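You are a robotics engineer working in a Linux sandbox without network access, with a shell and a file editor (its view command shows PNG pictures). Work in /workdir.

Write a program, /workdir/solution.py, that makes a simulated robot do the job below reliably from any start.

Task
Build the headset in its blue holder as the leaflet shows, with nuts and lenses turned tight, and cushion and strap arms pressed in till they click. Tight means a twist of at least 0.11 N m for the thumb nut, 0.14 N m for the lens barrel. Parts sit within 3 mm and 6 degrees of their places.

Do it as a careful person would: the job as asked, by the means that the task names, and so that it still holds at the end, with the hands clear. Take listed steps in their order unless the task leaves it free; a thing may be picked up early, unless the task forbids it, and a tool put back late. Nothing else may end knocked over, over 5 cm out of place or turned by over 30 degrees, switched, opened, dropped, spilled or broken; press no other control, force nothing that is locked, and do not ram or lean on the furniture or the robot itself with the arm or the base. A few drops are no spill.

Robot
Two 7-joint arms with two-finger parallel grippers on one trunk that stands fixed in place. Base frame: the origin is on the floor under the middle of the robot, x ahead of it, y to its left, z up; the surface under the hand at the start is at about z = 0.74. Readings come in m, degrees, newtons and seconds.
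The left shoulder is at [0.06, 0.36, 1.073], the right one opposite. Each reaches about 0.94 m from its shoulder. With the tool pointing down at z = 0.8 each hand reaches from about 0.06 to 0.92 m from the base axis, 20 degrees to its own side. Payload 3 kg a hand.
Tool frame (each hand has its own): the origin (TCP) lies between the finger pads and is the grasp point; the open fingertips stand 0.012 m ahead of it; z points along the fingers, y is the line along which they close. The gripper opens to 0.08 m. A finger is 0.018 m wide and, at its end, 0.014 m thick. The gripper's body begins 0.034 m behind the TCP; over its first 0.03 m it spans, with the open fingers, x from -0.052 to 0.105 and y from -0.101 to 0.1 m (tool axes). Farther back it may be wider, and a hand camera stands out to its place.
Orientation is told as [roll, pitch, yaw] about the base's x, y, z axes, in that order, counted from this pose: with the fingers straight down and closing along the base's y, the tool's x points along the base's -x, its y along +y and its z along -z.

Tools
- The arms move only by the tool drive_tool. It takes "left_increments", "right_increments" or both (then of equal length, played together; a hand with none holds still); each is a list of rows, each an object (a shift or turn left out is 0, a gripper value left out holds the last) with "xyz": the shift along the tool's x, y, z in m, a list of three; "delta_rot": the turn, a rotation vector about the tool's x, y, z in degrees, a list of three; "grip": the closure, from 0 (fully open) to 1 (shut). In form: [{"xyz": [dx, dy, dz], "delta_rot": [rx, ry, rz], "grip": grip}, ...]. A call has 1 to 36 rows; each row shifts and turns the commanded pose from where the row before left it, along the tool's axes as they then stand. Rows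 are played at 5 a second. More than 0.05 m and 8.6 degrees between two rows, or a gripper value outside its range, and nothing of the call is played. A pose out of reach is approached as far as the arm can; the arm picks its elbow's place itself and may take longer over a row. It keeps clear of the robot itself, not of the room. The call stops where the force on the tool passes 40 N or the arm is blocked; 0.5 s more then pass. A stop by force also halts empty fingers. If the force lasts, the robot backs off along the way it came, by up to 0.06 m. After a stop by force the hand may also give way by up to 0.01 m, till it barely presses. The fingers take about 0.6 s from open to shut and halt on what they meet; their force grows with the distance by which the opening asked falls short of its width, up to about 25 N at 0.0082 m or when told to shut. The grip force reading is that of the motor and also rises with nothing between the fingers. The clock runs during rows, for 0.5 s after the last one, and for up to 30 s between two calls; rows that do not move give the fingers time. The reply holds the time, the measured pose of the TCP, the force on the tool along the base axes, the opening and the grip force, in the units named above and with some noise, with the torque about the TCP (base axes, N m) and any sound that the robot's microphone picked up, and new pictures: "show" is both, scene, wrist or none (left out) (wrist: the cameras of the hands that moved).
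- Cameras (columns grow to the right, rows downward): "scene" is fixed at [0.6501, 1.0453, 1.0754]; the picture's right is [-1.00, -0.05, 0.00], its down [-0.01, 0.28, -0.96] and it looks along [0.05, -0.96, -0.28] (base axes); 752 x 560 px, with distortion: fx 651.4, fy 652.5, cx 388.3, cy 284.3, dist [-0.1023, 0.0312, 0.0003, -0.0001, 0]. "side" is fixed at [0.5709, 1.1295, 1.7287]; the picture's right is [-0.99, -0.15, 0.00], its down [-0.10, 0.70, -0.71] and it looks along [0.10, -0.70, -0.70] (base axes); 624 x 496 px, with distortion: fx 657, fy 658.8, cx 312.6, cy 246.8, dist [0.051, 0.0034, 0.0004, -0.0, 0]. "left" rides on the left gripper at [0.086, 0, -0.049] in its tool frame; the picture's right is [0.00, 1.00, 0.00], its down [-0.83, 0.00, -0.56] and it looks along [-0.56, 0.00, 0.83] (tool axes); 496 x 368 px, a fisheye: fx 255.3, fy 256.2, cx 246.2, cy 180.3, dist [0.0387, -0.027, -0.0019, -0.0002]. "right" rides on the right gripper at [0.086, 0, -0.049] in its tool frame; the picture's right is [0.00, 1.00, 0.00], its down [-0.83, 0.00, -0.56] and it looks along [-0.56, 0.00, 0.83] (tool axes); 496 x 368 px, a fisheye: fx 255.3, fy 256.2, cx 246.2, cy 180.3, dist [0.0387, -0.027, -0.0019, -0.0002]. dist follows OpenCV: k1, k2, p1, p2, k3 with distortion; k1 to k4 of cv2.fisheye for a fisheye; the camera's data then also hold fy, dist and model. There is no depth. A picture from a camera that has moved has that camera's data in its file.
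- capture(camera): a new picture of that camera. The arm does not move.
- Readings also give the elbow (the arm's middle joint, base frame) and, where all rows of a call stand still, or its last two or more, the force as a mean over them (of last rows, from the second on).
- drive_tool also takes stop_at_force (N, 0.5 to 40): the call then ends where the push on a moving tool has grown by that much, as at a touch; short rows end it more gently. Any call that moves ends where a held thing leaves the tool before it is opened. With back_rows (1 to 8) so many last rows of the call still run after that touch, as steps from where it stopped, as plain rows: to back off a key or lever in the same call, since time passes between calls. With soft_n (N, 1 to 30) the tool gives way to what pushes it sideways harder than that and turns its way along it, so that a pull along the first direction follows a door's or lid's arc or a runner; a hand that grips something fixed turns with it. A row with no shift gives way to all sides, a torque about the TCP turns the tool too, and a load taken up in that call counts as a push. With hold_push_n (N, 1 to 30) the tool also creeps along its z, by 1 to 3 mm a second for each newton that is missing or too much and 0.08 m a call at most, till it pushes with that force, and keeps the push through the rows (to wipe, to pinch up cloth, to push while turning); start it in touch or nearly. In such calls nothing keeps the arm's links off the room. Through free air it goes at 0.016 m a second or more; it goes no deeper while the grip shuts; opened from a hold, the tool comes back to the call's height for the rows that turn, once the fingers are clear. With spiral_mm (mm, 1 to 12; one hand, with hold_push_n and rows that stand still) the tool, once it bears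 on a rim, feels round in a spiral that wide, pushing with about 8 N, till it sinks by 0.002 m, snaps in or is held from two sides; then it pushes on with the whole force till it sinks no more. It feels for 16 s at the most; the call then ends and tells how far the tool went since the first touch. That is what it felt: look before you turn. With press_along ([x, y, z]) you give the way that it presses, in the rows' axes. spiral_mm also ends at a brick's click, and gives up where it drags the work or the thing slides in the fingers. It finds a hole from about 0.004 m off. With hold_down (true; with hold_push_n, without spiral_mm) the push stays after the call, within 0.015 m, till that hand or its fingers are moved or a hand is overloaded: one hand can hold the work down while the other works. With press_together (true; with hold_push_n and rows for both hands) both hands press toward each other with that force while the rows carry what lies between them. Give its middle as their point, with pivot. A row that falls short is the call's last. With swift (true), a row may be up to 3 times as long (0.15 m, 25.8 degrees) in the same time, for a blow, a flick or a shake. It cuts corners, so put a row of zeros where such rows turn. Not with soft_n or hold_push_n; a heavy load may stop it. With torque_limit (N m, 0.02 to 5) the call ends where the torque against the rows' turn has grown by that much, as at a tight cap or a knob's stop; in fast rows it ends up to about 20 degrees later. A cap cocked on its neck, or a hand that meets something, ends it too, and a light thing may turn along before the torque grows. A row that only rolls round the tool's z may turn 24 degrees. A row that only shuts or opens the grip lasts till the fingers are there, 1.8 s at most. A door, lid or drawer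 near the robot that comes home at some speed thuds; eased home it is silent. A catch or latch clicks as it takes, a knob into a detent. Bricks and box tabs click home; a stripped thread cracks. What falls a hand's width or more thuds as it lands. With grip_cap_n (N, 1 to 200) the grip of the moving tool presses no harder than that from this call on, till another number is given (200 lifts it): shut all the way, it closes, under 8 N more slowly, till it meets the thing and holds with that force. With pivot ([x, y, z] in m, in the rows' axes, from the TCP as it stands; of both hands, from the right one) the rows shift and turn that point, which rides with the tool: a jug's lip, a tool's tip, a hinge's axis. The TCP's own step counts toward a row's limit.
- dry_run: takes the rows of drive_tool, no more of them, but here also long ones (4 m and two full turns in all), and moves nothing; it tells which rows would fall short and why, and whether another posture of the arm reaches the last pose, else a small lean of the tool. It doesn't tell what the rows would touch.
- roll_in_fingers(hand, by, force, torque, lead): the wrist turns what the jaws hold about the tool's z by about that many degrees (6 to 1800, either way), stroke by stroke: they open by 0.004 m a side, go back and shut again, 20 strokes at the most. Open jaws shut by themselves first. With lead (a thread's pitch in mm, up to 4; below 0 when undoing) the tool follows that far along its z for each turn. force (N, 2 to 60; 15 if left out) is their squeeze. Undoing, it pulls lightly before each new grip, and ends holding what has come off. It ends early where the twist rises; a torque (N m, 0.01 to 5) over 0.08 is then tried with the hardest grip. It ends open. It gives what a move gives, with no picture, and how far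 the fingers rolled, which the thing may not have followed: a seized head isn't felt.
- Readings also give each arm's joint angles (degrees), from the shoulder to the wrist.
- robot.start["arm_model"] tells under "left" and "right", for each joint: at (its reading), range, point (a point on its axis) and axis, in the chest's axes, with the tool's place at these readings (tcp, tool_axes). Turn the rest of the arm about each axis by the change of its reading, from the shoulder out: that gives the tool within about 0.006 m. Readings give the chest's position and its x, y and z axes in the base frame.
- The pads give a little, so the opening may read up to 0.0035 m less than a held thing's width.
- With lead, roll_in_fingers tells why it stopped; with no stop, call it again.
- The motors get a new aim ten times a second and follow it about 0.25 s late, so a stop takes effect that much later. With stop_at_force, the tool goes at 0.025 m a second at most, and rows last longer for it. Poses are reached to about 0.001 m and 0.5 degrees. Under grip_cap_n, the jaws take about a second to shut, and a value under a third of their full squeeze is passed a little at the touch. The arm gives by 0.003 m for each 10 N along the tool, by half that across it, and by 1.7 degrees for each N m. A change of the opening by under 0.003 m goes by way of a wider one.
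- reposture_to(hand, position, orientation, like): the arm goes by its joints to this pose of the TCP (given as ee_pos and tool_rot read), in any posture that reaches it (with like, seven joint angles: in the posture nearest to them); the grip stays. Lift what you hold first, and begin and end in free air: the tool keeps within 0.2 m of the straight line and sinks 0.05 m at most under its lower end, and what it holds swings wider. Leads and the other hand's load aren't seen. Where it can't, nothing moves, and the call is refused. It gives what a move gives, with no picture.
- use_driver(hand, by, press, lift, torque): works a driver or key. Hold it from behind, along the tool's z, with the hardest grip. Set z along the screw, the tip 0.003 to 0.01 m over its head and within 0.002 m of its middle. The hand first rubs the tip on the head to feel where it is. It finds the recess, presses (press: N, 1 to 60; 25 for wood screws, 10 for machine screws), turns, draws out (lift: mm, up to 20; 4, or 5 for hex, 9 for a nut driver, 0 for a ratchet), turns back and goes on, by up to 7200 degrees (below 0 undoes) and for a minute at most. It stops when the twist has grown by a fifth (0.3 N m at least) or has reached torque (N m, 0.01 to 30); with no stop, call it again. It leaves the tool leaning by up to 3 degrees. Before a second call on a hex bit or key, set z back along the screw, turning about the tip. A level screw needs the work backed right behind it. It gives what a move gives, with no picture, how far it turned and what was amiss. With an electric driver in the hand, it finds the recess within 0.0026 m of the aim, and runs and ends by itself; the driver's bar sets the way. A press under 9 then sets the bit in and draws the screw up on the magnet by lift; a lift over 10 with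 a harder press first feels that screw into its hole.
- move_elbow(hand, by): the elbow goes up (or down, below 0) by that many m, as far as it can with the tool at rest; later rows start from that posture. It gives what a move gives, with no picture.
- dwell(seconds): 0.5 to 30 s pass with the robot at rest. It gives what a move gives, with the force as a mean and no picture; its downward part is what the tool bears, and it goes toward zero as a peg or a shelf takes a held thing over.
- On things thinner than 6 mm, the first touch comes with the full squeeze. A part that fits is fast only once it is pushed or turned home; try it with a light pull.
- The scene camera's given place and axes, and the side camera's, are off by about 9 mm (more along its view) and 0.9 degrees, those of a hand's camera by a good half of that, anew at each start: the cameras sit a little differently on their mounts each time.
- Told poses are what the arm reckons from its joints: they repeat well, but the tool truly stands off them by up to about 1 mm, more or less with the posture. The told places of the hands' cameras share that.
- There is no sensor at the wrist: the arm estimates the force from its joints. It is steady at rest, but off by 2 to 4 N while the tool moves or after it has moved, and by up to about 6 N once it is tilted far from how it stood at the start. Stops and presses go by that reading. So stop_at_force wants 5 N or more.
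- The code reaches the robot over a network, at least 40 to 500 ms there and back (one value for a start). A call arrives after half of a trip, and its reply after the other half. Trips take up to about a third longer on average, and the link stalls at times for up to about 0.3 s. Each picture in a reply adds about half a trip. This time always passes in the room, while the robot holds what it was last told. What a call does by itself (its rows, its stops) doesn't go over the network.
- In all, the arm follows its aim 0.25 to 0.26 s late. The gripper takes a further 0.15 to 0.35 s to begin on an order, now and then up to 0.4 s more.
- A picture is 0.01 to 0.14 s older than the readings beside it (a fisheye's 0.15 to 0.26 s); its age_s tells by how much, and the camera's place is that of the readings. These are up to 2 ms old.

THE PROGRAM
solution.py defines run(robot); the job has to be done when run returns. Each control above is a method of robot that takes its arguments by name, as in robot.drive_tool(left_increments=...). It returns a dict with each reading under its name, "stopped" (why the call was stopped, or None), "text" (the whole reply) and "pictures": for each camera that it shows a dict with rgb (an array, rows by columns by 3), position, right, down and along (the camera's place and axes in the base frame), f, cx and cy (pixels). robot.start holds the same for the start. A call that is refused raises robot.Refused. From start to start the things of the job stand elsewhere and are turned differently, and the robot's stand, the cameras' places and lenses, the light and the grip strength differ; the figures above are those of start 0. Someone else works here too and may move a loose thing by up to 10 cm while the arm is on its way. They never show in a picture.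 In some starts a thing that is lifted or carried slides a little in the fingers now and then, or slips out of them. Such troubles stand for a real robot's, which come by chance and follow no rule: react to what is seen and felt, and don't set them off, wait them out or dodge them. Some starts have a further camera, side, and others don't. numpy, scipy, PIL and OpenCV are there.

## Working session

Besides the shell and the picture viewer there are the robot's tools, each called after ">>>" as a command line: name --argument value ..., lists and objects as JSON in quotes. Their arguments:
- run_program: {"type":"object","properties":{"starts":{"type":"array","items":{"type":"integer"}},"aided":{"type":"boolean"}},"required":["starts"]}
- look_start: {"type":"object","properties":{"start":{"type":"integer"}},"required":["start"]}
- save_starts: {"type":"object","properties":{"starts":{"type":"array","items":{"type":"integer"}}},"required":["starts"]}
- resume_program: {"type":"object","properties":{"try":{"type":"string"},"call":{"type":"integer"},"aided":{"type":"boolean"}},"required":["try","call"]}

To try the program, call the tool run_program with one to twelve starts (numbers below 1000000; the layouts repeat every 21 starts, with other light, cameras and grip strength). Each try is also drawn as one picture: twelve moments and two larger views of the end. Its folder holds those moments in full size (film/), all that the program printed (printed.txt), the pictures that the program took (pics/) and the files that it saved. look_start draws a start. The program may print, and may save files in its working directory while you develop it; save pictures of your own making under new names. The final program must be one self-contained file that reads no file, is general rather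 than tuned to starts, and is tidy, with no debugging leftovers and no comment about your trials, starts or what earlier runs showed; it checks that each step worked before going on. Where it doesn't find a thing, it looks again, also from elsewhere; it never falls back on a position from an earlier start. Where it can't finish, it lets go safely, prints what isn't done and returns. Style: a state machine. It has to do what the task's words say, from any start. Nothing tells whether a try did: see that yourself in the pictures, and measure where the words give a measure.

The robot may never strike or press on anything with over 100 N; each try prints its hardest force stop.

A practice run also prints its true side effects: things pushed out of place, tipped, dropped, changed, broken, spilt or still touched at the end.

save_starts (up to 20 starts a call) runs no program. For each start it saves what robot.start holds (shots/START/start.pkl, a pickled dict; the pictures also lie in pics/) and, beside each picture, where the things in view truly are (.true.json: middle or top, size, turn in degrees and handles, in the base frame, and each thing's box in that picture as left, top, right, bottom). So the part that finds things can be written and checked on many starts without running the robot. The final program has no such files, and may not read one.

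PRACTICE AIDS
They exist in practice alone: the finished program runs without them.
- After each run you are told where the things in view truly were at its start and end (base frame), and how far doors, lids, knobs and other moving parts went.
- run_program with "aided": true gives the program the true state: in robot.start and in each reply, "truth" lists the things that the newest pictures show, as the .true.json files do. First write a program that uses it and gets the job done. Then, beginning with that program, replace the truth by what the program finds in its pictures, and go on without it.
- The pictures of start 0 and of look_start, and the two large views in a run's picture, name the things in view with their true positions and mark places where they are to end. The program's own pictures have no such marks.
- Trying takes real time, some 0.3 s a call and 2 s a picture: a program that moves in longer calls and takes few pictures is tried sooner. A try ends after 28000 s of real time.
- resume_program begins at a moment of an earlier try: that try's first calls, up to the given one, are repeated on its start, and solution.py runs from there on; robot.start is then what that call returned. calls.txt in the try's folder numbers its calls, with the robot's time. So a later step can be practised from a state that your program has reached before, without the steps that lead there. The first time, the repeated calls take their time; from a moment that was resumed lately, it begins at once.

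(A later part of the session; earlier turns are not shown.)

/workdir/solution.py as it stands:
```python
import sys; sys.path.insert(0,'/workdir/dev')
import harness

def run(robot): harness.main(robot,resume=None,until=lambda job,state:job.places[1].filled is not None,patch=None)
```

```bash
cd /workdir && cat src/40_vision.py
```

```text
# ---------------------------------------------------------------- seeing

GAMMA = 2.2
# Colours as logarithms of brightness, red to green and blue to green, all against the bench's:
# where the colour lies when it is dull, where when it glares, and how far it scatters.
COLOURS = {
    'bench': ((-0.5, -0.01, 0.01), (0.2, 0.0, 0.0), (0.12, 0.025, 0.03)),
    'blue': ((-0.6, -0.34, 0.39), (-0.05, -0.2, 0.22), (0.2, 0.05, 0.06)),
    'brass': ((-0.4, 0.21, -0.85), (0.45, 0.04, -0.27), (0.3, 0.05, 0.11)),
    'dark': ((-1.9, -0.04, 0.07), (-0.55, -0.04, 0.07), (0.2, 0.06, 0.07)),
    'foam': ((-0.5, -0.05, 0.09), (-0.05, -0.05, 0.09), (0.15, 0.03, 0.04)),
    'green': ((-0.75, -0.72, -0.28), (-0.25, -0.3, -0.1), (0.25, 0.1, 0.08)),
    'grey': ((-0.15, -0.05, 0.09), (0.25, -0.05, 0.08), (0.12, 0.025, 0.03)),
    'navy': ((-1.4, -0.26, 0.6), (-0.5, -0.08, 0.2), (0.3, 0.07, 0.08)),
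    'orange': ((-0.45, 0.38, -0.46), (0.1, 0.2, -0.16), (0.22, 0.05, 0.07)),
    'teal': ((-0.5, -0.3, 0.17), (0.1, -0.16, 0.12), (0.2, 0.05, 0.05)),
    'white': ((0.2, -0.03, 0.05), (0.6, 0.0, 0.0), (0.1, 0.04, 0.05)),
}
BENCH_Z = 740.0
BENCH_LOW, BENCH_HIGH = np.array([490.0, -520.0]), np.array([980.0, 660.0])


def plane_points(low, high, step, z):
    """A level grid of points, indexed by x and y."""
    x, y = np.meshgrid(np.arange(low[0], high[0], step), np.arange(low[1], high[1], step), indexing='ij')
    return np.stack([x, y, np.full(x.shape, z)], -1)


def gripper_boxes(width):
    """The gripper as boxes in the tool's frame, each a low and a high corner; fingers first."""
    boxes = []
    for side in (-1, 1):
        for half, inner, outer, back, tip in ((9, 0, 14.5, -4, 12), (9.5, 8, 19, -12, -4),
                                              (10, 12, 24, -20, -12), (10.5, 0, 27.5, -34, -20)):
            ys = sorted([side * (width / 2 + inner), side * (width / 2 + outer)])
            boxes.append(((-half, ys[0], back), (half, ys[1], tip)))
    boxes += [((-23, -102, -110), (23, 102, -34)), ((-53, -18, -84), (-23, 18, -43)),
              ((74, -17, -84), (113, 17, -47))]
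    return np.array(boxes, float)


class View:
    """A picture of a hand's camera, with where it was taken from and what hides things in it."""

    def __init__(self, picture, tool, mount, width):
        self.picture, self.tool, self.width = picture, tool, width
        self.rgb = np.ascontiguousarray(picture['rgb'])
        self.smooth = cv2.GaussianBlur((self.rgb.astype(np.float32) / 255) ** GAMMA, (0, 0), 0.6)
        self.focal = np.array([picture['f'], picture.get('fy', picture['f'])])
        self.centre = np.array([picture['cx'], picture['cy']])
        self.remount(mount)
        self.tones, self.maps = None, {}

    def likeness(self, colour):
        """A map of how much the picture looks like one of the colours, from 0 to 1."""
        if self.tones is None:
            logs = np.log(cv2.GaussianBlur(self.rgb.astype(np.float32), (0, 0), 0.7) + 6)
            tones = np.dstack([logs.mean(-1), logs[..., 0] - logs[..., 1], logs[..., 2] - logs[..., 1]])
            points = plane_points(BENCH_LOW, BENCH_HIGH, 8, BENCH_Z).reshape(-1, 3)
            points = points[self.shows(points)]
            points = points[np.argsort(np.linalg.norm(points - self.eye, axis=1))[:2500]]
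            bench = self.sample(tones, self.project(points)[None])[0] if len(points) else tones[180]
            self.tones = tones - np.median(bench, 0)
        if colour not in self.maps:
            dull, glaring, scatter = np.array(COLOURS[colour], np.float32)
            off, span = (self.tones - dull) / scatter, (glaring - dull) / scatter
            off -= np.clip(off @ span / (span @ span), 0, 1)[..., None] * span
            self.maps[colour] = 1 / (1 + np.sum(off * off, -1) / 6) ** 3
        return self.maps[colour]

    def colour_match(self, shape, pose, others=()):
        """How well the colours of a thing at this pose are borne out."""
        shares = []
        for colour, points in shape.swatches.items():
            points = apply(pose, points)
            values = self.sample(self.likeness(colour), self.project(points)[None])[0]
            shares.append(np.where(self.shows(points, others), values, 0.25).mean())
        return float(np.prod(shares) ** (1 / len(shares)))

    def remount(self, mount):
        self.mount = mount
        self.camera = self.tool @ mount
        self.eye = self.camera[:3, 3]

    def project(self, points):
        q = (points - self.eye) @ self.camera[:3, :3]
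        r = np.maximum(np.hypot(q[..., 0], q[..., 1]), 1e-9)
        angle = np.minimum(np.arctan2(r, q[..., 2]), 1.35)
        k, square = self.picture['dist'], angle * angle
        bent = angle * (1 + square * (k[0] + square * (k[1] + square * (k[2] + square * k[3]))))
        return q[..., :2] * (bent / r)[..., None] * self.focal + self.centre

    def sample(self, image, pixels):
        pixels = pixels.astype(np.float32)
        return cv2.remap(image, pixels[..., 0], pixels[..., 1], cv2.INTER_LINEAR, borderMode=cv2.BORDER_REPLICATE)

    def shows(self, points, things=()):
        """Which points are in the picture and hidden neither by the gripper nor by the things."""
        pixels = self.project(points)
        seen = np.all((pixels > 5) & (pixels < np.array(self.rgb.shape[1::-1]) - 6), -1)
        seen &= np.linalg.norm((pixels - self.centre) / self.focal, axis=-1) < 1.0
        eye = self.mount[:3, 3]
        way = apply(inverse(self.tool), points) - eye
        way = np.where(np.abs(way) < 1e-6, 1e-6, way)
        for low, high in gripper_boxes(self.width)[:9]:
            a, b = (low - 1.2 - eye) / way, (high + 1.2 - eye) / way
            enter, leave = np.minimum(a, b).max(-1), np.maximum(a, b).min(-1)
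            seen &= ~((enter < leave) & (enter < 1) & (leave > 0))
        for shape, pose in things:
            back = inverse(pose)
            seen[seen] = ~shape.hides(apply(back, points[seen]), apply(back, self.eye))
        return seen

    def edges(self, things, others=()):
        """The edge samples of the things that are in view: points, tangents, signs, weights."""
        found = []
        for shape, pose in things:
            to_eye = apply(inverse(pose), self.eye) - shape.points
            facing = np.einsum('nkj,nj->nk', shape.faces, to_eye)
            keep = (facing[:, 0] >= 0) & (facing[:, 1] <= 0)
            keep &= np.abs(np.sum(unit(to_eye) * shape.tangents, 1)) < 0.96
            points = apply(pose, shape.points + shape.bulges * unit(np.cross(shape.tangents, to_eye)))
            keep[keep] = self.shows(points[keep], list(things) + list(others))
            found.append(np.c_[points, shape.tangents @ pose[:3, :3].T, shape.signs, shape.weights, shape.ids][keep])
        return np.concatenate(found)

    def profiles(self, edges, reach):
        """The picture's contrast across each edge sample, at every half pixel out to the reach."""
        pixels = self.project(edges[:, :3])
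        along = unit(self.project(edges[:, :3] + 0.5 * edges[:, 3:6]) - pixels)
        across = np.c_[along[:, 1], -along[:, 0]]
        steps = np.arange(-reach - 0.5, reach + 0.6, 0.5)
        line = pixels[:, None] + steps[None, :, None] * across[:, None]
        colour = sum(self.sample(self.smooth, line + k * along[:, None]) for k in (-1.2, 0, 1.2)) / 3
        slope = colour[:, 2:] - colour[:, :-2]
        bright = slope.mean(-1)
        hue = np.linalg.norm(slope - bright[..., None], axis=-1)
        sign = edges[:, 6:7]
        contrast = np.where(sign == 0, np.hypot(bright, hue), np.maximum(sign * bright, 0))
        level = colour[:, 1:-1].mean(-1) ** (1 / GAMMA)
        strength = contrast / (contrast + GAMMA * level ** (GAMMA - 1) * (0.004 + 0.025 * level) + 1e-6)
        return across, contrast, strength

    def shifts(self, points, across, about):
        """How far each edge sample moves across itself, in pixels, for each motion of a frame."""
        pixels = self.project(points)
        gradient = np.stack([np.sum((self.project(points + 0.1 * axis) - pixels) * across, 1) / 0.1
                             for axis in about[:3, :3].T], 1)
        return np.c_[gradient, np.radians(np.cross(apply(inverse(about), points), gradient))]


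def nearest_peaks(contrast, strength):
    """For each profile, the offset in pixels of its best peak near the middle, and its strength."""
    offsets = (np.arange(contrast.shape[1]) - contrast.shape[1] // 2) * 0.5
    peak = (contrast[:, 1:-1] >= contrast[:, :-2]) & (contrast[:, 1:-1] > contrast[:, 2:])
    merit = peak * strength[:, 1:-1] * np.exp(-0.5 * (offsets[1:-1] / 1.6) ** 2)
    best, rows = merit.argmax(1) + 1, np.arange(len(contrast))
    before, at, after = (contrast[rows, best + k] for k in (-1, 0, 1))
    fine = 0.25 * (before - after) / np.minimum(before - 2 * at + after, -1e-6)
    return offsets[best] + np.clip(fine, -0.25, 0.25), strength[rows, best] * (merit.max(1) > 0)


GUESSES = special.ndtri(qmc.Halton(6, seed=0).random(2000).clip(0.01, 0.99)) * 1.2
Fit = collections.namedtuple('Fit', 'change support count information')


def align(view, things, about, sigma, others=(), search=True):
    """The common motion of the things that best lays their edges on those in the picture.

    sigma is the expected shift along and turn about each axis of the frame 'about'. The result's
    change is that motion in the base frame, its support the share of edges that were found.
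    """
    sigma = np.array(sigma, float)
    edges = view.edges(things, others)
    if len(edges) < 8:
        return Fit(np.eye(4), 0.0, 0, np.zeros((6, 6)))

    def moved(six):
        change = about @ motion(six) @ inverse(about)
        return change, np.c_[apply(change, edges[:, :3]), edges[:, 3:6] @ change[:3, :3].T, edges[:, 6:]]

    six = np.zeros(6)
    for scale in (1.0, 0.45, 0.18) if search else ():
        now = moved(six)[1][::max(1, len(edges) // 200)]
        across, _, strength = view.profiles(now, 20)
        rates = view.shifts(now[:, :3], across, about)
        step = scale * math.sqrt(np.mean(np.sum((rates * sigma) ** 2, 1)))
        strength = ndimage.gaussian_filter1d(strength ** 2, max(0.5, 0.5 * step), axis=1)
        tries = np.r_[np.zeros((1, 6)), GUESSES * sigma * scale]
        cells = np.clip(np.rint(2 * tries @ rates.T).astype(int) + 40, 0, 80)
        merit = strength[np.arange(len(now)), cells] @ now[:, 7] / now[:, 7].sum()
        six = six + tries[np.argmax(merit - 0.002 * np.sum(((six + tries) / sigma) ** 2, 1))]
    if search:
        change = moved(six)[0]
        edges = view.edges([(shape, change @ pose) for shape, pose in things], others)
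        if len(edges) < 8:
            return Fit(np.eye(4), 0.0, 0, np.zeros((6, 6)))
        edges = moved(six_of(inverse(motion(six))))[1]
    for tolerance in 1.5, 1.0, 0.7, 0.5, 0.5:
        change, now = moved(six)
        across, contrast, strength = view.profiles(now, 4)
        offsets, strength = nearest_peaks(contrast, strength)
        rates = np.c_[view.shifts(now[:, :3], across, about), now[:, 6]]
        bloom, extra = 0.0, np.zeros(7)
        for _ in range(3):
            weights = now[:, 7] * strength ** 2 / (1 + ((offsets - rates @ extra) / tolerance) ** 2) ** 2
            weights = weights * 3.0 / (1 + len(now) / 150)
            information = rates.T @ (rates * weights[:, None])
            prior = 1 / np.r_[sigma, 0.3] ** 2
            extra = np.linalg.solve(information + np.diag(prior),
                                    rates.T @ (weights * offsets) - prior * np.r_[six, bloom])
        six = six + extra[:6]
    found = strength * np.exp(-0.5 * ((offsets - rates @ extra) / 0.7) ** 2)
    support = float(np.average(found, weights=now[:, 7]))
    information = information[:6, :6] - np.outer(information[:6, 6], information[6, :6]) / (information[6, 6] + prior[6])
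    return Fit(moved(six)[0], support, len(now), information)


def colour_peaks(view, shape, z, low, high, count, yaws):
    """The upright poses between two corners of the bench where a thing's colours match best."""
    step = 2.0 if shape.radius < 40 else 3.5
    rim = int((shape.radius + 20) / step) + 2
    low, high = np.maximum(low, view.eye[:2] - 520), np.minimum(high, view.eye[:2] + 520)
    if np.any(high - low < 2 * step):
        return []
    cells = plane_points(low - rim * step, high + rim * step, step, z)
    size = np.array(cells.shape[:2]) - 2 * rim
    seen = view.shows(cells[::3, ::3].reshape(-1, 3)).reshape(cells[::3, ::3].shape[:2])
    seen = np.repeat(np.repeat(seen, 3, 0), 3, 1)[:cells.shape[0], :cells.shape[1]]
    layers = {}
    for colour, points in shape.swatches.items():
        for height in {point[2] for point in points}:
            values = view.sample(view.likeness(colour), view.project(cells + [0, 0, height]))
            layers[colour, height] = np.where(seen, values, np.float32(0.15))
    yaws = np.arange(*yaws or (0, max(shape.period, 1)), min(15.0, math.degrees(1.6 * step / shape.radius)))
    best, best_yaw = np.zeros(size, np.float32), np.zeros(size)
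    for yaw in yaws:
        match = np.ones(size, np.float32)
        for colour, points in shape.swatches.items():
            total = np.zeros(size, np.float32)
            for (i, j), point in zip(np.rint(apply(placed(yaw=yaw), points)[:, :2] / step).astype(int) + rim, points):
                total += layers[colour, point[2]][i:i + size[0], j:j + size[1]]
            match *= total / len(points)
        best_yaw[match > best] = yaw
        best = np.maximum(best, match)
    best = cv2.GaussianBlur(best, (0, 0), 0.8) ** (1 / len(shape.swatches))
    peaks = []
    for _ in range(count):
        i, j = np.unravel_index(best.argmax(), size)
        if best[i, j] < 0.3:
            break
        peaks.append(placed(*cells[i + rim, j + rim], best_yaw[i, j]))
        cv2.circle(best, (int(j), int(i)), int(min(shape.radius + 5, 30) / step), 0, -1)
    return peaks


Sighting = collections.namedtuple('Sighting', 'merit pose')
LYING = (2.5, 2.5, 0.3, 0.1, 0.1, 5.0)


def sighting(view, shape, guess, sigma, others=()):
    """A thing's pose near a guess, and how well its edges and colours bear it out."""
    sigma = np.array(sigma, float)
    sigma[5] = min(sigma[5], math.degrees(sigma[0] / shape.radius)) if shape.period else 0.01
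    fit = align(view, [(shape, guess)], guess, sigma, others)
    pose = fit.change @ guess
    return Sighting(fit.support * view.colour_match(shape, pose, others), pose)


def sightings(view, shape, z, low=BENCH_LOW, high=BENCH_HIGH, count=3, sigma=LYING, others=(), yaws=None):
    """Where the picture shows such a thing lying between two corners of the bench, best first."""
    turns = [0] if yaws else {0: [0], 90: [0, 22, 45, 67], 180: [0], 360: [0, 180]}[shape.period]
    found = [max((sighting(view, shape, guess @ placed(yaw=yaw), sigma, others) for yaw in turns),
                 key=lambda seen: seen.merit) for guess in colour_peaks(view, shape, z, low, high, count, yaws)]
    return sorted(found, key=lambda seen: -seen.merit)
```

```bash
cd /workdir && cat src/50_arm.py src/60_planning.py
```

```text
# ---------------------------------------------------------------- the arms

MOUNT = frame(np.stack([(0, 1, 0), unit(np.array([-0.8267, 0, -0.5626])), unit(np.array([-0.5626, 0, 0.8267]))], 1),
              [86, 0, -49])
WRIST = 207.0
WIDEST = 80.0
STILL = {'xyz': [0, 0, 0]}


def swing_and_twist(pose):
    """A tool's attitude as the lean of its axis from straight down, and the turn before that lean."""
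    axis = np.cross([0, 0, -1.0], pose[:3, 2])
    swing = unit(axis) * math.degrees(math.atan2(np.linalg.norm(axis), -pose[2, 2]))
    return swing, yaw_of(turn(swing).T @ pose[:3, :3] @ DOWN)


def attitude(swing, twist):
    return turn(swing) @ turn([0, 0, twist]) @ DOWN


def closure(opening):
    return float(np.clip(1 - opening / WIDEST, 0, 1))


def straight(start, end, step, turn_step=6.0):
    """Poses along the straight way between two poses, without the first."""
    spin = turn_of(start[:3, :3].T @ end[:3, :3])
    count = max(1, math.ceil(distance(start, end) / step), math.ceil(np.linalg.norm(spin) / turn_step))
    return [frame(start[:3, :3] @ turn(spin * s), start[:3, 3] * (1 - s) + end[:3, 3] * s)
            for s in np.arange(1, count + 1) / count]


class Arm:
    """One arm with its gripper and camera. Both arms share the newest readings."""

    def __init__(self, robot, hand, readings):
        self.robot, self.hand, self.readings = robot, hand, readings
        self.side = 1 if hand == 'left' else -1
        self.shoulder = np.array(readings['chest position']) * 1000 + [60, self.side * 360, 0]
        self.rest = frame(DOWN, [400, self.side * 470, 1010])
        self.mount = MOUNT

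    @property
    def pose(self):
        axes = Rotation.from_euler('xyz', self.readings[self.hand + '_tool_rot'], degrees=True).as_matrix()
        return frame(axes @ DOWN, np.array(self.readings[self.hand + '_ee_pos']) * 1000)

    @property
    def width(self):
        return self.readings[self.hand + '_width'] * 1000

    @property
    def force(self):
        return np.array(self.readings[self.hand + '_ft_force'])

    def spare_reach(self, pose):
        """How much farther the wrist could be from the shoulder."""
        way = self.shoulder - apply(pose, [0, 0, -WRIST])
        along = way @ pose[:3, 2]
        return 719 - math.hypot(along, math.sqrt(max(way @ way - along * along, 0)) - 88)

    def twist(self, pose):
        """The tool's turn about its axis, and how far that is from the middle of the wrist's range."""
        x, y, _ = apply(pose, [0, 0, -WRIST]) - self.shoulder
        middle = math.degrees(math.atan2(y, x)) - self.side * 45
        off = wrap(swing_and_twist(pose)[1] - middle)
        return middle + off, off

    def spare_twist(self, pose):
        return 164 - abs(self.twist(pose)[1])

    def arc(self, start, end, step=35.0):
        """Poses from one pose to another that keep the wrist in its range and on a straight way."""
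        swings = np.array([swing_and_twist(pose)[0] for pose in (start, end)])
        twists = np.array([self.twist(pose)[0] for pose in (start, end)])
        wrists = np.array([apply(pose, [0, 0, -WRIST]) for pose in (start, end)])
        turning = abs(twists[1] - twists[0]) + np.linalg.norm(swings[1] - swings[0])
        count = max(1, math.ceil((distance(start, end) + 1.5 * np.linalg.norm(swings[1] - swings[0])) / step),
                    math.ceil(turning / 7.5))
        poses = []
        for s in np.arange(1, count + 1) / count:
            mix = np.array([1 - s, s])
            axes = attitude(mix @ swings, mix @ twists)
            x, y, _ = mix @ wrists + WRIST * axes[:, 2]
            poses.append(frame(axes, [x, y, mix @ [start[2, 3], end[2, 3]]]))
        return poses

    def call(self, control, **arguments):
        reply = getattr(self.robot, control)(**arguments)
        self.readings.update(reply)
        return reply

    def rows(self, poses):
        steps = [six_of(inverse(a) @ b) for a, b in itertools.pairwise([self.pose] + list(poses))]
        return [{'xyz': (step[:3] / 1000).tolist(), 'delta_rot': step[3:].tolist()} for step in steps]

    def play(self, rows, **options):
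        """Plays any number of rows; tells why they were cut short, or None."""
        for first in range(0, len(rows), 36):
            reply = self.call('drive_tool', **{self.hand + '_increments': rows[first:first + 36]}, **options)
            if reply['stopped'] or 'out of reach' in reply['text']:
                return reply['stopped'] or 'out of reach'
        return None

    def follow(self, poses, opening=None, **options):
        rows = self.rows(poses) + [STILL]
        if opening is not None:
            rows[0]['grip'] = closure(opening)
        return self.play(rows, **options)

    def move(self, pose, step=15.0, **options):
        return self.follow(straight(self.pose, pose, step), **options)

    def settle(self, pose):
        """Takes out what is left of a move's error."""
        for _ in range(3):
            error = six_of(inverse(self.pose) @ pose)
            if np.linalg.norm(error[:3]) < 0.3 and np.linalg.norm(error[3:]) < 0.2:
                break
            self.move(pose)

    def set_opening(self, opening):
        self.play([{'grip': closure(opening)}, STILL])

    def view(self, picture):
        told = Rotation.from_matrix(np.stack([picture[axis] for axis in ('right', 'down', 'along')], 1))
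        return View(picture, frame(told.as_matrix() @ MOUNT[:3, :3].T, self.pose[:3, 3]), self.mount, self.width)

    def look(self):
        return self.view(self.robot.capture(camera=self.hand)['pictures'][self.hand])

    def viewpoint(self, target, yaw, tilt, gap):
        """The tool's pose that has the target in the middle of the picture, a gap from the camera."""
        axes = turn([0, 0, yaw]) @ turn([0, tilt, 0]) @ DOWN
        return frame(axes, target - axes @ apply(MOUNT, [0, 0, gap]))


def calibrate(arm, views, shape, guess):
    """Sets the camera's true mount from views of one thing on the bench; gives that thing's pose."""
    pose, doubt = guess, np.array([4, 4, 4, 0.5, 0.5, 1.5])
    wobble = np.diag(np.array([0.3, 0.3, 0.3, 0.06, 0.06, 0.06]) ** 2)
    for sigma in doubt, doubt / 3, doubt / 3:
        seen = []
        for view in views:
            view.remount(arm.mount)
            fit = align(view, [(shape, pose)], pose, sigma)
            if fit.support > 0.45:
                weight = np.linalg.inv(np.linalg.inv(fit.information + 1e-3 * np.eye(6)) + wobble)
                seen.append((view.tool, inverse(view.camera) @ fit.change @ pose, np.linalg.cholesky(weight).T))
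        if len(seen) < 3:
            return None
        level = placed(*pose[:2, 3], BENCH_Z, yaw_of(pose))

        def errors(x):
            mount, back = MOUNT @ motion(x[:6]), inverse(level @ motion(x[6:]))
            return np.concatenate([root @ six_of(back @ tool @ mount @ there) for tool, there, root in seen]
                                  + [x / [6, 6, 6, 0.7, 0.7, 0.7, 20, 20, 0.4, 0.08, 0.08, 5]])

        x = optimize.least_squares(errors, np.zeros(12), loss='soft_l1', f_scale=2.0).x
        arm.mount, pose = MOUNT @ motion(x[:6]), level @ motion(x[6:])
    for view in views:
        view.remount(arm.mount)
    return placed(*pose[:2, 3], BENCH_Z, yaw_of(pose))
# ---------------------------------------------------------------- planning

BACK_OF_BENCH = 1050.0
LOOK_HEIGHT = 45.0
RELEASE_GAP = 5.0

# An arm with a grasp, how wide its fingers come, and what speaks against it.
Hold = collections.namedtuple('Hold', 'cost arm grasp opening')
# A hold that takes a part to a goal, which is its seat or a free spot on the way there.
Plan = collections.namedtuple('Plan', 'cost arm grasp opening goal final')


def box_points(low, high, spacing):
    """Points on the surface of a box."""
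    axes = [np.linspace(a, b, max(2, math.ceil((b - a) / spacing) + 1)) for a, b in zip(low, high)]
    points = np.stack(np.meshgrid(*axes), -1).reshape(-1, 3)
    return points[np.any((points == low) | (points == high), 1)]


@functools.cache
def gripper_balls(opening):
    """The gripper and wrist as small balls in the tool's frame: their middles and radii."""
    boxes = gripper_boxes(opening)
    fingers = np.concatenate([box_points(low, high, 4.6) for low, high in boxes[:8]])
    body = np.concatenate([box_points(low, high, 12) for low, high in boxes[8:]])
    wrist = box_points(np.array([-45, -45, -200]), np.array([45, 45, -110]), 30)
    radii = np.repeat([0.0, 5.0, 15.0], [len(fingers), len(body), len(wrist)])
    return np.concatenate([fingers, body, wrist]), radii


def solid_points(shape):
    """Points along the edges of a thing's solids."""
    points = []
    for low, high, outline, _ in shape.prisms:
        length = np.linalg.norm(np.roll(outline, -1, 0) - outline, axis=1).sum()
        ring = np.r_[outline[::max(1, len(outline) // 8)], around(outline, math.ceil(length / 6))]
        points += [np.c_[ring, np.full(len(ring), z)] for z in (low, high)]
    return np.concatenate(points)


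def room(points, radii, things):
    """The least distance from balls to any of the things."""
    least = Shape.BORDER - radii.max()
    for shape, pose in things:
        local = apply(inverse(pose), points)
        near = np.all((local > shape.box[0]) & (local < shape.box[1]), 1)
        if near.any():
            least = min(least, float((shape.clearance(local[near]) - radii[near]).min()))
    return least


def gripper_room(tool, opening, things):
    """The least distance from the gripper to the things, the bench and what stands at its back."""
    points, radii = gripper_balls(round(opening))
    points = apply(tool, points)
    free = np.minimum(points[:, 2] - BENCH_Z + 0.5, BACK_OF_BENCH - points[:, 0]) - radii
    return min(float(free.min()), room(points, radii, things))


def strain(arm, tool, rise):
    """What it costs an arm to work between a pose and some way over it; infinite if it can't."""
    reach = min(arm.spare_reach(tool), arm.spare_reach(raised(tool, rise)))
    twist = arm.spare_twist(tool)
    if reach < 2 or twist < 10 or tool[2, 2] > -0.55:
        return math.inf
    return max(0, 35 - reach) ** 2 / 300 + max(0, 30 - twist) / 10


def pick_hold(arm, kind, grasp, pose, things):
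    """How an arm would take a loose part with a grasp, or None."""
    tool = pose @ grasp.pose
    cost = strain(arm, tool, LOOK_HEIGHT + 25)
    if cost < math.inf:
        for gap, extra in (14, 0.0), (9, 0.5), (5, 1.5):
            opening = min(WIDEST, grasp.width + gap)
            free = gripper_room(tool, opening, things)
            if free >= 1.8 and gripper_room(tool, opening, [(kind.shape, pose)]) >= 0.5:
                return Hold(cost + extra + max(0, 4 - free) * 0.4, arm, grasp, opening)
    return None


def drop_cost(arm, kind, grasp, goal, things, final):
    """What it costs an arm to bring a part to a goal with a grasp and let go; infinite if it can't."""
    tool = goal @ grasp.pose
    cost = strain(arm, tool, kind.hover + 25)
    if final and kind.fastening == 'screw':
        cost = 2 * cost + abs(grasp.tilt) / 2 + max(0, 75 - arm.spare_twist(tool)) / 10
    if cost == math.inf or final and not grasp.firm:
        return math.inf
    free = min(gripper_room(tool, grasp.width + gap, things) for gap in (0, RELEASE_GAP))
    return cost + max(0, 3 - free) * 0.6 if free >= (0.7 if final else 1.8) else math.inf


def equivalents(kind, seat):
    period = kind.shape.period or 15
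    return [seat @ placed(yaw=yaw) for yaw in range(0, 360, period)]


def pick_holds(arms, kind, pose, things):
    holds = (pick_hold(arm, kind, grasp, pose, things) for arm in arms for grasp in kind.grasps)
    return sorted((hold for hold in holds if hold), key=lambda hold: hold.cost + hold.grasp.cost)


def direct_plan(holds, kind, seat, things):
    """The best way from the bench straight to the seat, or None."""
    best = None
    for hold in holds:
        if best and hold.cost + hold.grasp.cost >= best.cost:
            break
        for goal in equivalents(kind, seat):
            cost = hold.cost + hold.grasp.cost + drop_cost(hold.arm, kind, hold.grasp, goal, things, True)
            if cost < (best.cost if best else math.inf):
                best = Plan(cost, hold.arm, hold.grasp, hold.opening, goal, True)
    return best


def free_spots(kind, near, things):
    """Poses on the bench where a part could lie clear of everything, the nearest to a point first."""
    points = solid_points(kind.shape)
    radii = np.zeros(len(points))
    spots = plane_points((530, -460), (800, 600), 20, BENCH_Z).reshape(-1, 3)
    for spot in spots[np.argsort(np.linalg.norm(spots[:, :2] - near, axis=1))]:
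        if room(spot[None] + [0, 0, 2], radii[:1], things) < 32:
            continue
        for yaw in range(0, 360, 30) if kind.shape.period else (0,):
            pose = placed(*spot, yaw)
            there = apply(pose, points)
            if there[:, 0].min() > BENCH_LOW[0] + 12 and room(there, radii, things) >= 24:
                yield pose


def staged_plan(arms, holds, kind, pose, seat, things, later):
    """The best first leg of a way to the seat over a free spot of the bench, or None.

    later are the things as they will be when the part's turn comes.
    """
    endings = []
    for arm, grasp in itertools.product(arms, kind.grasps):
        goals = equivalents(kind, seat) if kind.shape.period else [seat]
        cost = grasp.cost + min(drop_cost(arm, kind, grasp, goal, later, True) for goal in goals)
        if cost < math.inf:
            endings.append((cost, arm, grasp))
    endings = sorted(endings, key=lambda ending: ending[0])[:10]
    best, workable = None, 0
    spots = free_spots(kind, (pose[:2, 3] + seat[:2, 3]) / 2 - [80, 0], things)
    for spot in itertools.islice(spots, 400 if holds and endings else 0):
        onward = math.inf
        for cost, arm, grasp in endings:
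            hold = pick_hold(arm, kind, grasp, spot, later) if cost < onward else None
            onward = min(onward, cost + hold.cost) if hold else onward
        if onward == math.inf:
            continue
        for hold, goal in itertools.product(holds[:12], equivalents(kind, spot)[::1 if kind.shape.period else 4]):
            cost = onward + hold.cost + hold.grasp.cost / 2
            if cost < (best.cost if best else math.inf):
                cost += drop_cost(hold.arm, kind, hold.grasp, goal, things, False)
                if cost < (best.cost if best else math.inf):
                    best = Plan(cost, hold.arm, hold.grasp, hold.opening, goal, False)
        workable += best is not None
        if workable >= 25:
            break
    return best


def plan_move(arms, kind, pose, seat, things):
    """How to move a loose part toward its seat, or None if no hand can."""
    holds = pick_holds(arms, kind, pose, things)
    direct = direct_plan(holds, kind, seat, things)
    if direct and direct.cost < 3.5:
        return direct
    staged = staged_plan(arms, holds, kind, pose, seat, things, things)
    return staged if staged and (not direct or staged.cost + 2 < direct.cost) else direct


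def within_grasp(arms, kind, pose, things):
    """Whether some hand can take a part without strain."""
    holds = (pick_hold(arm, kind, grasp, pose, things) for grasp in kind.grasps for arm in arms)
    return any(hold and hold.cost < 3 for hold in holds)
```

```bash
cd /workdir && cat src/70_job.py; cat dev/harness.py dev/try.sh dev/build.sh
```

```text
# ---------------------------------------------------------------- the job

FOUND = 0.3
TOUCH = 8.0
TRIES = 8
FACING_ROBOT = (-120, -60)
OUTLOOKS = {'left': [(640, 460), (840, 400), (600, 170)], 'right': [(630, -370), (850, -300), (590, -110)]}


class Stuck(Exception):
    """The job can't go on."""


class Part:
    """A part that isn't fitted yet, and where it was last seen."""

    def __init__(self, kind):
        self.kind, self.pose = kind, None


class Job:
    """The state machine: each state is a method that returns the next state."""

    def __init__(self, robot):
        readings = dict(robot.start)
        self.arms = [Arm(robot, hand, readings) for hand in ('left', 'right')]
        self.places = leaflet_places()
        self.loose = [Part(place.kind) for place in self.places]
        self.holder_shape, self.leaflet_shape, self.stand_shape = holder_shape(), leaflet_shape(), stand_shape()
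        self.holder = self.stand = None
        self.views = [arm.view(readings['pictures'][arm.hand]) for arm in self.arms if arm.hand in readings['pictures']]
        self.place = self.part = self.plan = self.held = None
        self.tries = collections.Counter()

    # What is where.

    def assembly(self, upto=None):
        """The holder with the parts fitted so far, or with those that come before a place."""
        places = self.places[:self.places.index(upto)] if upto else [p for p in self.places if p.filled is not None]
        return [(self.holder_shape, self.holder)] + [(p.kind.shape, self.holder @ p.pose()) for p in places]

    def things(self, without=None, upto=None):
        things = [(part.kind.shape, part.pose) for part in self.loose if part is not without and part.pose is not None]
        if self.stand is not None:
            things.append((self.stand_shape, self.stand))
        return things + (self.assembly(upto) if self.holder is not None else [])

    def note_parts(self, views, kinds):
        """Takes the best sightings in the views as the places of the loose parts of these kinds."""
        seen = []
        for kind in kinds:
            wanted, sure = sum(part.kind is kind for part in self.loose), []
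            for view in views:
                if len(sure) < wanted:
                    found = sightings(view, kind.shape, BENCH_Z, count=wanted + 2)
                    seen += [(merit, kind, pose) for merit, pose in found if merit > FOUND]
                    for merit, pose in found:
                        if merit > 0.5 and all(distance(pose, other) > 14 for other in sure):
                            sure.append(pose)
        for part in self.loose:
            if part.kind in kinds:
                part.pose = None
        for _, kind, pose in sorted(seen, key=lambda sight: -sight[0]):
            part = next((part for part in self.loose if part.kind is kind and part.pose is None), None)
            if part and room(apply(pose, [(0, 0, 3)]), np.zeros(1), self.things()) > 3:
                part.pose = placed(*pose[:2, 3], BENCH_Z, yaw_of(pose))

    # Getting about.

    def travel(self, arm, goal, opening=None):
        """Goes up, across and down to a pose, no higher than need be; tells why it stopped short, or None."""
        start, things = arm.pose, self.things(self.part if self.held is not None else None)
        points, radii = gripper_balls(round(max(arm.width, opening or 0)))
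        if self.held is not None:
            load = apply(self.held, solid_points(self.part.kind.shape))
            points, radii = np.r_[points, load], np.r_[radii, np.zeros(len(load))]
        floor = BENCH_Z + (14 if self.held is not None or distance(start, goal) < 60 else 65)

        def clear(pose):
            there = apply(pose, points)
            return there[:, 2].min() > floor and room(there, radii, things) > 9

        for level in min(start[2, 3], goal[2, 3]) + np.arange(0, 260, 10):
            up, over = (raised(pose, max(0, level - pose[2, 3])) for pose in (start, goal))
            if clear(up) and clear(over) and all(map(clear, arm.arc(up, over, 14))):
                break
        rise = straight(start, up, 18) + [up] if distance(start, up) > 0 else []
        sink = [over] + straight(over, goal, 18) if distance(over, goal) > 0 else []
        if opening is not None and abs(opening - arm.width) > 3 and rise:
            stopped = arm.follow(rise)
            return stopped or self.travel(arm, goal, opening)
        return arm.follow(rise + arm.arc(up, over) + sink + [goal], opening)

    def make_way(self, arm):
        """Sends the other arm to rest."""
        for other in self.arms:
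            if other is not arm and distance(other.pose, other.rest) > 20:
                self.travel(other, other.rest)

    def look_at(self, arm, target, yaw, gap, tilts=(15, 0, -15, 30, -30)):
        """A view of a point from a side and a distance that the arm can manage, or None."""
        for farther, tilt in itertools.product((0, 60, 120), tilts):
            pose = arm.viewpoint(np.array(target, float), yaw, tilt, gap + farther)
            if strain(arm, pose, 0) < 1 and gripper_room(pose, WIDEST, self.things()) > 20:
                self.make_way(arm)
                self.travel(arm, pose, WIDEST)
                return arm.look()
        return None

    def overlook(self, arm, yaw):
        views = (self.look_at(arm, (*spot, BENCH_Z), yaw, 300) for spot in OUTLOOKS[arm.hand])
        return [view for view in views if view]

    # The states.

    def find_holder(self):
        views = self.views
        for arm in self.arms + [None]:
            seen = [sight for view in views for sight in
                    sightings(view, self.holder_shape, BENCH_Z, count=1, sigma=(4, 4, 4, 0.5, 0.5, 3))]
            merit, pose = max(seen, key=lambda sight: sight.merit, default=(0, None))
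            if merit > FOUND:
                self.holder = placed(*pose[:2, 3], BENCH_Z, yaw_of(pose))
                return self.survey
            views = self.overlook(arm, 0) if arm else []
        raise Stuck('the holder was not found')

    def survey(self):
        """Learns how each camera sits from views of the holder, and finds the parts and the leaflet."""
        wide, close = [], []
        for arm in self.arms[::-1]:
            outlooks = self.overlook(arm, 0)
            views = [self.look_at(arm, self.holder[:3, 3], arm.side * yaw, 220) for yaw in (0, 50, -60, -120, -185)]
            views = [view for view in views if view]
            holder = calibrate(arm, views, self.holder_shape, self.holder)
            if holder is None:
                raise Stuck(f'the {arm.hand} camera does not show the holder well enough')
            self.holder = holder
            for view in outlooks:
                view.remount(arm.mount)
            wide, close = wide + outlooks, close + views
        self.views = []
        self.note_parts(wide + close, {part.kind: None for part in self.loose})
        return self.find_leaflet

    def find_leaflet(self):
        behind = self.holder @ placed(0, 190)
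        low, high = behind[:2, 3] - [100, 250], behind[:2, 3] + [120, 250]
        for arm, yaw in itertools.product(self.arms, (0, 180)):
            view = self.look_at(arm, behind[:3, 3] + [0, 0, 50], yaw, 380, (-10, -25) if yaw == 0 else (50, 40))
            for merit, pose in sightings(view, self.leaflet_shape, BENCH_Z, low, high, 2, yaws=FACING_ROBOT)[:1] if view else ():
                if merit > FOUND:
                    self.stand = pose @ LEAN
                    return self.choose
        self.stand = behind @ LEAN
        return self.choose

    def choose(self):
        """Settles which part moves next, and how."""
        self.place = next((place for place in self.places if place.filled is None), None)
        if self.place is None:
            return None
        self.tries[self.place.name] += 1
        if self.tries[self.place.name] > 3 * TRIES:
            raise Stuck(f'the {self.place.name} would not go in')
        for part in self.loose:
            if self.plan_ahead(part):
                return self.approach
        kind, seat = self.place.kind, self.holder @ self.place.pose()
        parts = [part for part in self.loose if part.kind is kind and part.pose is not None]
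        if not parts:
            return self.search
        plans = [(plan_move(self.arms, kind, part.pose, seat, self.things(part)), part) for part in parts]
        plans = [(plan, part) for plan, part in plans if plan]
        if plans:
            self.plan, self.part = min(plans, key=lambda option: option[0].cost + 2 * (not option[0].final))
            return self.approach
        raise Stuck(f'no hand can take the {kind.name}')

    def plan_ahead(self, part):
        """Plans to move a part away now if the growing headset would keep the hands from it."""
        if part.pose is None or part.kind is self.place.kind or distance(part.pose, self.holder) > 230:
            return False
        place = [place for place in self.places if place.kind is part.kind][-1]
        if within_grasp(self.arms, part.kind, part.pose, self.assembly(place)):
            return False
        things = self.things(part)
        holds = pick_holds(self.arms, part.kind, part.pose, things)
        self.part = part
        self.plan = staged_plan(self.arms, holds, part.kind, part.pose, self.holder @ place.pose(), things,
                                self.things(part, place))
        return self.plan is not None

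    def search(self):
        """Looks over the whole bench for the parts that the next place needs."""
        for yaw, arm in itertools.product((0, 180), self.arms):
            self.note_parts(self.overlook(arm, yaw), [self.place.kind])
            if any(part.kind is self.place.kind and part.pose is not None for part in self.loose):
                return self.choose
        raise Stuck(f'the {self.place.kind.name} was not found')

    def approach(self):
        """Brings the open hand over the part and looks whether it still lies there."""
        arm, part = self.plan.arm, self.part
        self.make_way(arm)
        self.travel(arm, raised(part.pose @ self.plan.grasp.pose, LOOK_HEIGHT), self.plan.opening)
        view, shape, was = arm.look(), part.kind.shape, part.pose
        merit, pose = sighting(view, shape, was, (1.5, 1.5, 0.3, 0.1, 0.1, 5), self.things(part))
        if merit < FOUND:
            part.pose = None
            view = self.look_at(arm, was[:3, 3], arm.twist(arm.pose)[0], 260) or view
            for merit, pose in sightings(view, shape, BENCH_Z, was[:2, 3] - 130, was[:2, 3] + 130):
                if merit > FOUND and room(apply(pose, [(0, 0, 3)]), np.zeros(1), self.things()) > 3:
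                    part.pose = pose
                    break
            return self.choose
        part.pose = placed(*pose[:2, 3], BENCH_Z, yaw_of(pose))
        return self.pick if distance(was, pose) < 5 else self.choose

    def pick(self):
        """Takes the part and measures how it sits in the fingers."""
        arm, part, grasp = self.plan.arm, self.part, self.plan.grasp
        tool = part.pose @ grasp.pose
        arm.move(raised(tool, 22))
        arm.settle(raised(tool, 22))
        stopped = arm.move(tool, 4, stop_at_force=TOUCH)
        if not stopped:
            arm.set_opening(0)
            merit, pose = sighting(arm.look(), part.kind.shape, part.pose, (0.8, 0.8, 0.15, 0.1, 0.1, 2), self.things(part))
            if -4 < arm.width - grasp.width < 2 and merit > 0.1:
                self.held = inverse(arm.pose) @ pose
                return self.carry if self.plan.final else self.set_down
            arm.set_opening(self.plan.opening)
        arm.move(raised(arm.pose, LOOK_HEIGHT))
        return self.choose

    def let_go(self):
        arm = self.plan.arm
        self.part.pose = arm.pose @ self.held
        self.held = None
        arm.set_opening(self.plan.grasp.width + RELEASE_GAP)

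    def set_down(self):
        """Lays the part on the free spot."""
        arm = self.plan.arm
        tool = self.plan.goal @ inverse(self.held)
        self.travel(arm, raised(tool, 16))
        arm.move(raised(tool, -0.5), 3, stop_at_force=TOUCH)
        self.let_go()
        arm.move(raised(arm.pose, LOOK_HEIGHT))
        return self.choose

    def carry(self):
        arm = self.plan.arm
        self.travel(arm, raised(self.plan.goal @ inverse(self.held), self.part.kind.hover + 2))
        return self.insert

    def sight_assembly(self, view, others):
        """Corrects the holder's pose to what this arm sees from here."""
        fit = align(view, self.assembly(), self.holder, (1, 1, 0.7, 0.08, 0.08, 0.15), others)
        if fit.support > 0.3:
            self.plan = self.plan._replace(goal=fit.change @ self.plan.goal)
            self.holder = fit.change @ self.holder

    def insert(self):
        """Lines the part up with its seat by sight and lowers it in."""
        arm, kind = self.plan.arm, self.part.kind
        view = arm.look()
        pose = view.tool @ self.held
        self.sight_assembly(view, [(kind.shape, pose)])
        about = frame(pose[:3, :3], view.tool[:3, 3])
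        fit = align(view, [(kind.shape, pose)], about, (0.4, 0.4, 0.2, 0.4, 0.4, 0.3), self.assembly())
        self.held = inverse(view.tool) @ fit.change @ pose
        tool = self.plan.goal @ inverse(self.held)
        arm.settle(raised(tool, kind.hover))
        arm.move(raised(tool, -1.5), 2, stop_at_force=TOUCH)
        if kind.fastening:
            return getattr(self, kind.fastening)
        self.let_go()
        return self.inspect

    def screw(self):
        raise Stuck('screw')

    def click(self):
        raise Stuck('click')

    def inspect(self):
        """Looks whether the part sits in its place."""
        arm, shape = self.plan.arm, self.part.kind.shape
        arm.move(raised(arm.pose, 40))
        view = arm.look()
        self.sight_assembly(view, [(shape, self.plan.goal)])
        fit = align(view, [(shape, self.plan.goal)], self.plan.goal, (0.5, 0.5, 0.5, 0.3, 0.3, 0.5), self.assembly())
        off = six_of(inverse(self.plan.goal) @ fit.change @ self.plan.goal)
        self.place.filled = self.place.pose()
        self.loose.remove(self.part)
        return self.choose

    def finish(self):
        for arm in self.arms:
            self.travel(arm, arm.rest)


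def run(robot):
    job = Job(robot)
    state = job.find_holder
    try:
        while state:
            state = state()
    except Stuck as why:
        print('Stopped:', why)
    job.finish()
"""dev wrapper: logs calls and fits, checkpoints the job at each state, resumes"""
import sys,os,pickle,json,time,io,traceback,glob
sys.path.insert(0,'/workdir/dev')
import numpy as np, sol
from sol import *
np.set_printoptions(suppress=True,linewidth=220,precision=2)
LOG=open('log.txt','w'); FITS=[]; REPLIES=[]
def log(*a): print(*a,file=LOG,flush=True)
def f(x,n=1): return '['+' '.join(('%.*f'%(n,v)) for v in np.ravel(x))+']'
class Wrap:
    def __init__(s,robot,n): s.r=robot; s.start=robot.start; s.n=n; s.job=None; s.hand='left'
    def __getattr__(s,name):
        def call(**k):
            s.n+=1
            try: r=getattr(s.r,name)(**k)
            except Exception as e: log('#%d'%s.n,name,'REFUSED',e); raise
            for p in r.get('pictures',{}).values(): p['n']=s.n
            h=k.get('hand') or k.get('camera') or ('left' if 'left_increments' in k else 'right')
            o={a:b for a,b in k.items() if 'increments' not in a and a not in('hand','camera')}
            extra=[l for l in r['text'].split('\n') if l.strip() and not l.startswith(('left_','right_','chest ','t:')) and 'allow a turn' not in l and 'pics/' not in l]
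            if h+'_ee_pos' in r:
                ax=Rotation.from_euler('xyz',r[h+'_tool_rot'],degrees=True).as_matrix()@DOWN; T=frame(ax,np.array(r[h+'_ee_pos'])*1e3); j=s.job; rel=''
                if j is not None and j.held is not None and j.plan is not None: rel='part-goal '+f(np.r_[(inverse(j.holder)@T@j.held)[:3,3]-(inverse(j.holder)@j.plan.goal)[:3,3],turn_of(inverse(j.holder)@T@j.held@inverse(j.plan.goal)@j.holder)],2)
                log('  #%d %.0fs'%(s.n,r['t']),h[0].upper(),name if name!='drive_tool' else '%dr'%len(k[h+'_increments']),o or '',f(T[:3,3]),rel or f(r[h+'_tool_rot']),'w%.1f'%(r[h+'_width']*1e3),'F',f(r[h+'_ft_force']),'T',f(r[h+'_torque'],2),'q4 %.0f q7 %.0f'%(r[h+'_joint angles'][3],r[h+'_joint angles'][6]),' | '.join(extra)[:400])
            elif name!='capture': log('  #%d'%s.n,name,' | '.join(extra)[:400])
            return r
        return call
def names(job):
    d={id(p.kind.shape):p.kind.name for p in job.places}; d.update({id(job.holder_shape):'holder',id(job.stand_shape):'stand',id(job.leaflet_shape):'leaflet'}); return d
def shapes(job):
    d={p.kind.name:p.kind.shape for p in job.places}; d.update(holder=job.holder_shape,stand=job.stand_shape,leaflet=job.leaflet_shape); return d
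def save(job,state,n):
    class P(pickle.Pickler):
        def persistent_id(s,o):
            if isinstance(o,Kind): return ('kind',o.name)
            if isinstance(o,Place): return ('place',o.name)
            if isinstance(o,Arm): return ('arm',o.hand)
    os.makedirs('ck',exist_ok=True)
    d={k:v for k,v in vars(job).items() if k not in('arms','places','views') and not isinstance(v,Shape)}
    P(open('ck/%d.pkl'%n,'wb')).dump((d,[p.filled for p in job.places],[a.mount for a in job.arms],state))
def load(job,path):
    class U(pickle.Unpickler):
        def persistent_load(s,i): return {'kind':{p.kind.name:p.kind for p in job.places},'place':{p.name:p for p in job.places},'arm':{a.hand:a for a in job.arms}}[i[0]][i[1]]
    d,fl,ms,state=U(open(path,'rb')).load(); vars(job).update(d)
    for p,x in zip(job.places,fl): p.filled=x
    for a,m in zip(job.arms,ms): a.mount=m
    return state
def main(robot,resume=None,until=None,patch=None):
    n=resume[1] if resume else 0
    w=Wrap(robot,n); w.start=dict(w.start); w.start.setdefault('pictures',{})
    if resume and 'left_ee_pos' not in w.start: w.start=dict(w.dwell(seconds=.5))
    job=Job(w); w.job=job; N=names(job); state='find_holder'
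    if resume: state=load(job,'/workdir/runs/%s/ck/%d.pkl'%resume); log('resumed',resume,state)
    raw=sol.align
    def al(view,things,about,sigma,*a,**k):
        r=raw(view,things,about,sigma,*a,**k); st=[x.name for x in traceback.extract_stack()]
        if 'sightings' not in st and 'calibrate' not in st:
            log('     fit p%s'%view.picture.get('n'),N.get(id(things[0][0])),'sup %.2f n%d'%(r.support,r.count),f(six_of(inverse(about)@r.change@about),2))
            FITS.append((view.picture.get('n'),view.tool,view.mount,view.width,[(N.get(id(s)),r.change@p) for s,p in things],[(N.get(id(s)),p) for s,p in (a[0] if a else k.get('others',()))]))
        return r
    sol.align=al
    if patch: patch(job,log)
    t0=time.time()
    try:
        while state:
            save(job,state,w.n); P=job.plan
            log('%s @%d'%(state.upper(),w.n),*([job.place.name,'<-',job.part.kind.name,P.arm.hand,'tilt',P.grasp.tilt,'final' if P.final else 'stage','cost %.1f'%P.cost,'open',P.opening,f(six_of(job.part.pose)[[0,1,5]])] if state=='approach' else []))
            if until and until(job,state): break
            was=state; state=getattr(job,state)(); state=state and state.__name__
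            if was=='survey':
                log('  mounts',[f(six_of(inverse(MOUNT)@a.mount),2) for a in job.arms],'holder',f(six_of(job.holder),2)); log('  parts',[(p.kind.name.split()[-1],None if p.pose is None else f(np.r_[p.pose[:2,3],yaw_of(p.pose)],0)) for p in job.loose])
            if was=='find_leaflet': log('  leaflet',f(six_of(job.stand@inverse(LEAN))))
        else: job.finish()
    except Stuck as e: log('STUCK',e); print('STUCK',e)
    except Exception: log(traceback.format_exc()); print(traceback.format_exc()[-1500:])
    finally: pickle.dump(FITS,open('fits.pkl','wb'))
    print('done',[p.name for p in job.places if p.filled is not None][-1:],'calls',w.n,'real %.0f'%(time.time()-t0))
#!/bin/bash
# try.sh 'resume' 'until expr' [patch module]
cd /workdir; dev/build.sh
cat > solution.py <<P
import sys; sys.path.insert(0,'/workdir/dev')
import harness
${3:+import $3}
def run(robot): harness.main(robot,resume=${1:-None},until=lambda job,state:${2:-False},patch=${3:+$3.patch or }None)
P
#!/bin/bash
cd /workdir; python3 - <<'P'
import glob
parts=[open(f).read().strip('\n') for f in sorted(glob.glob('src/*.py'))]
open('/workdir/dev/sol.py','w').write('\n\n\n'.join(parts)+'\n')
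P
```

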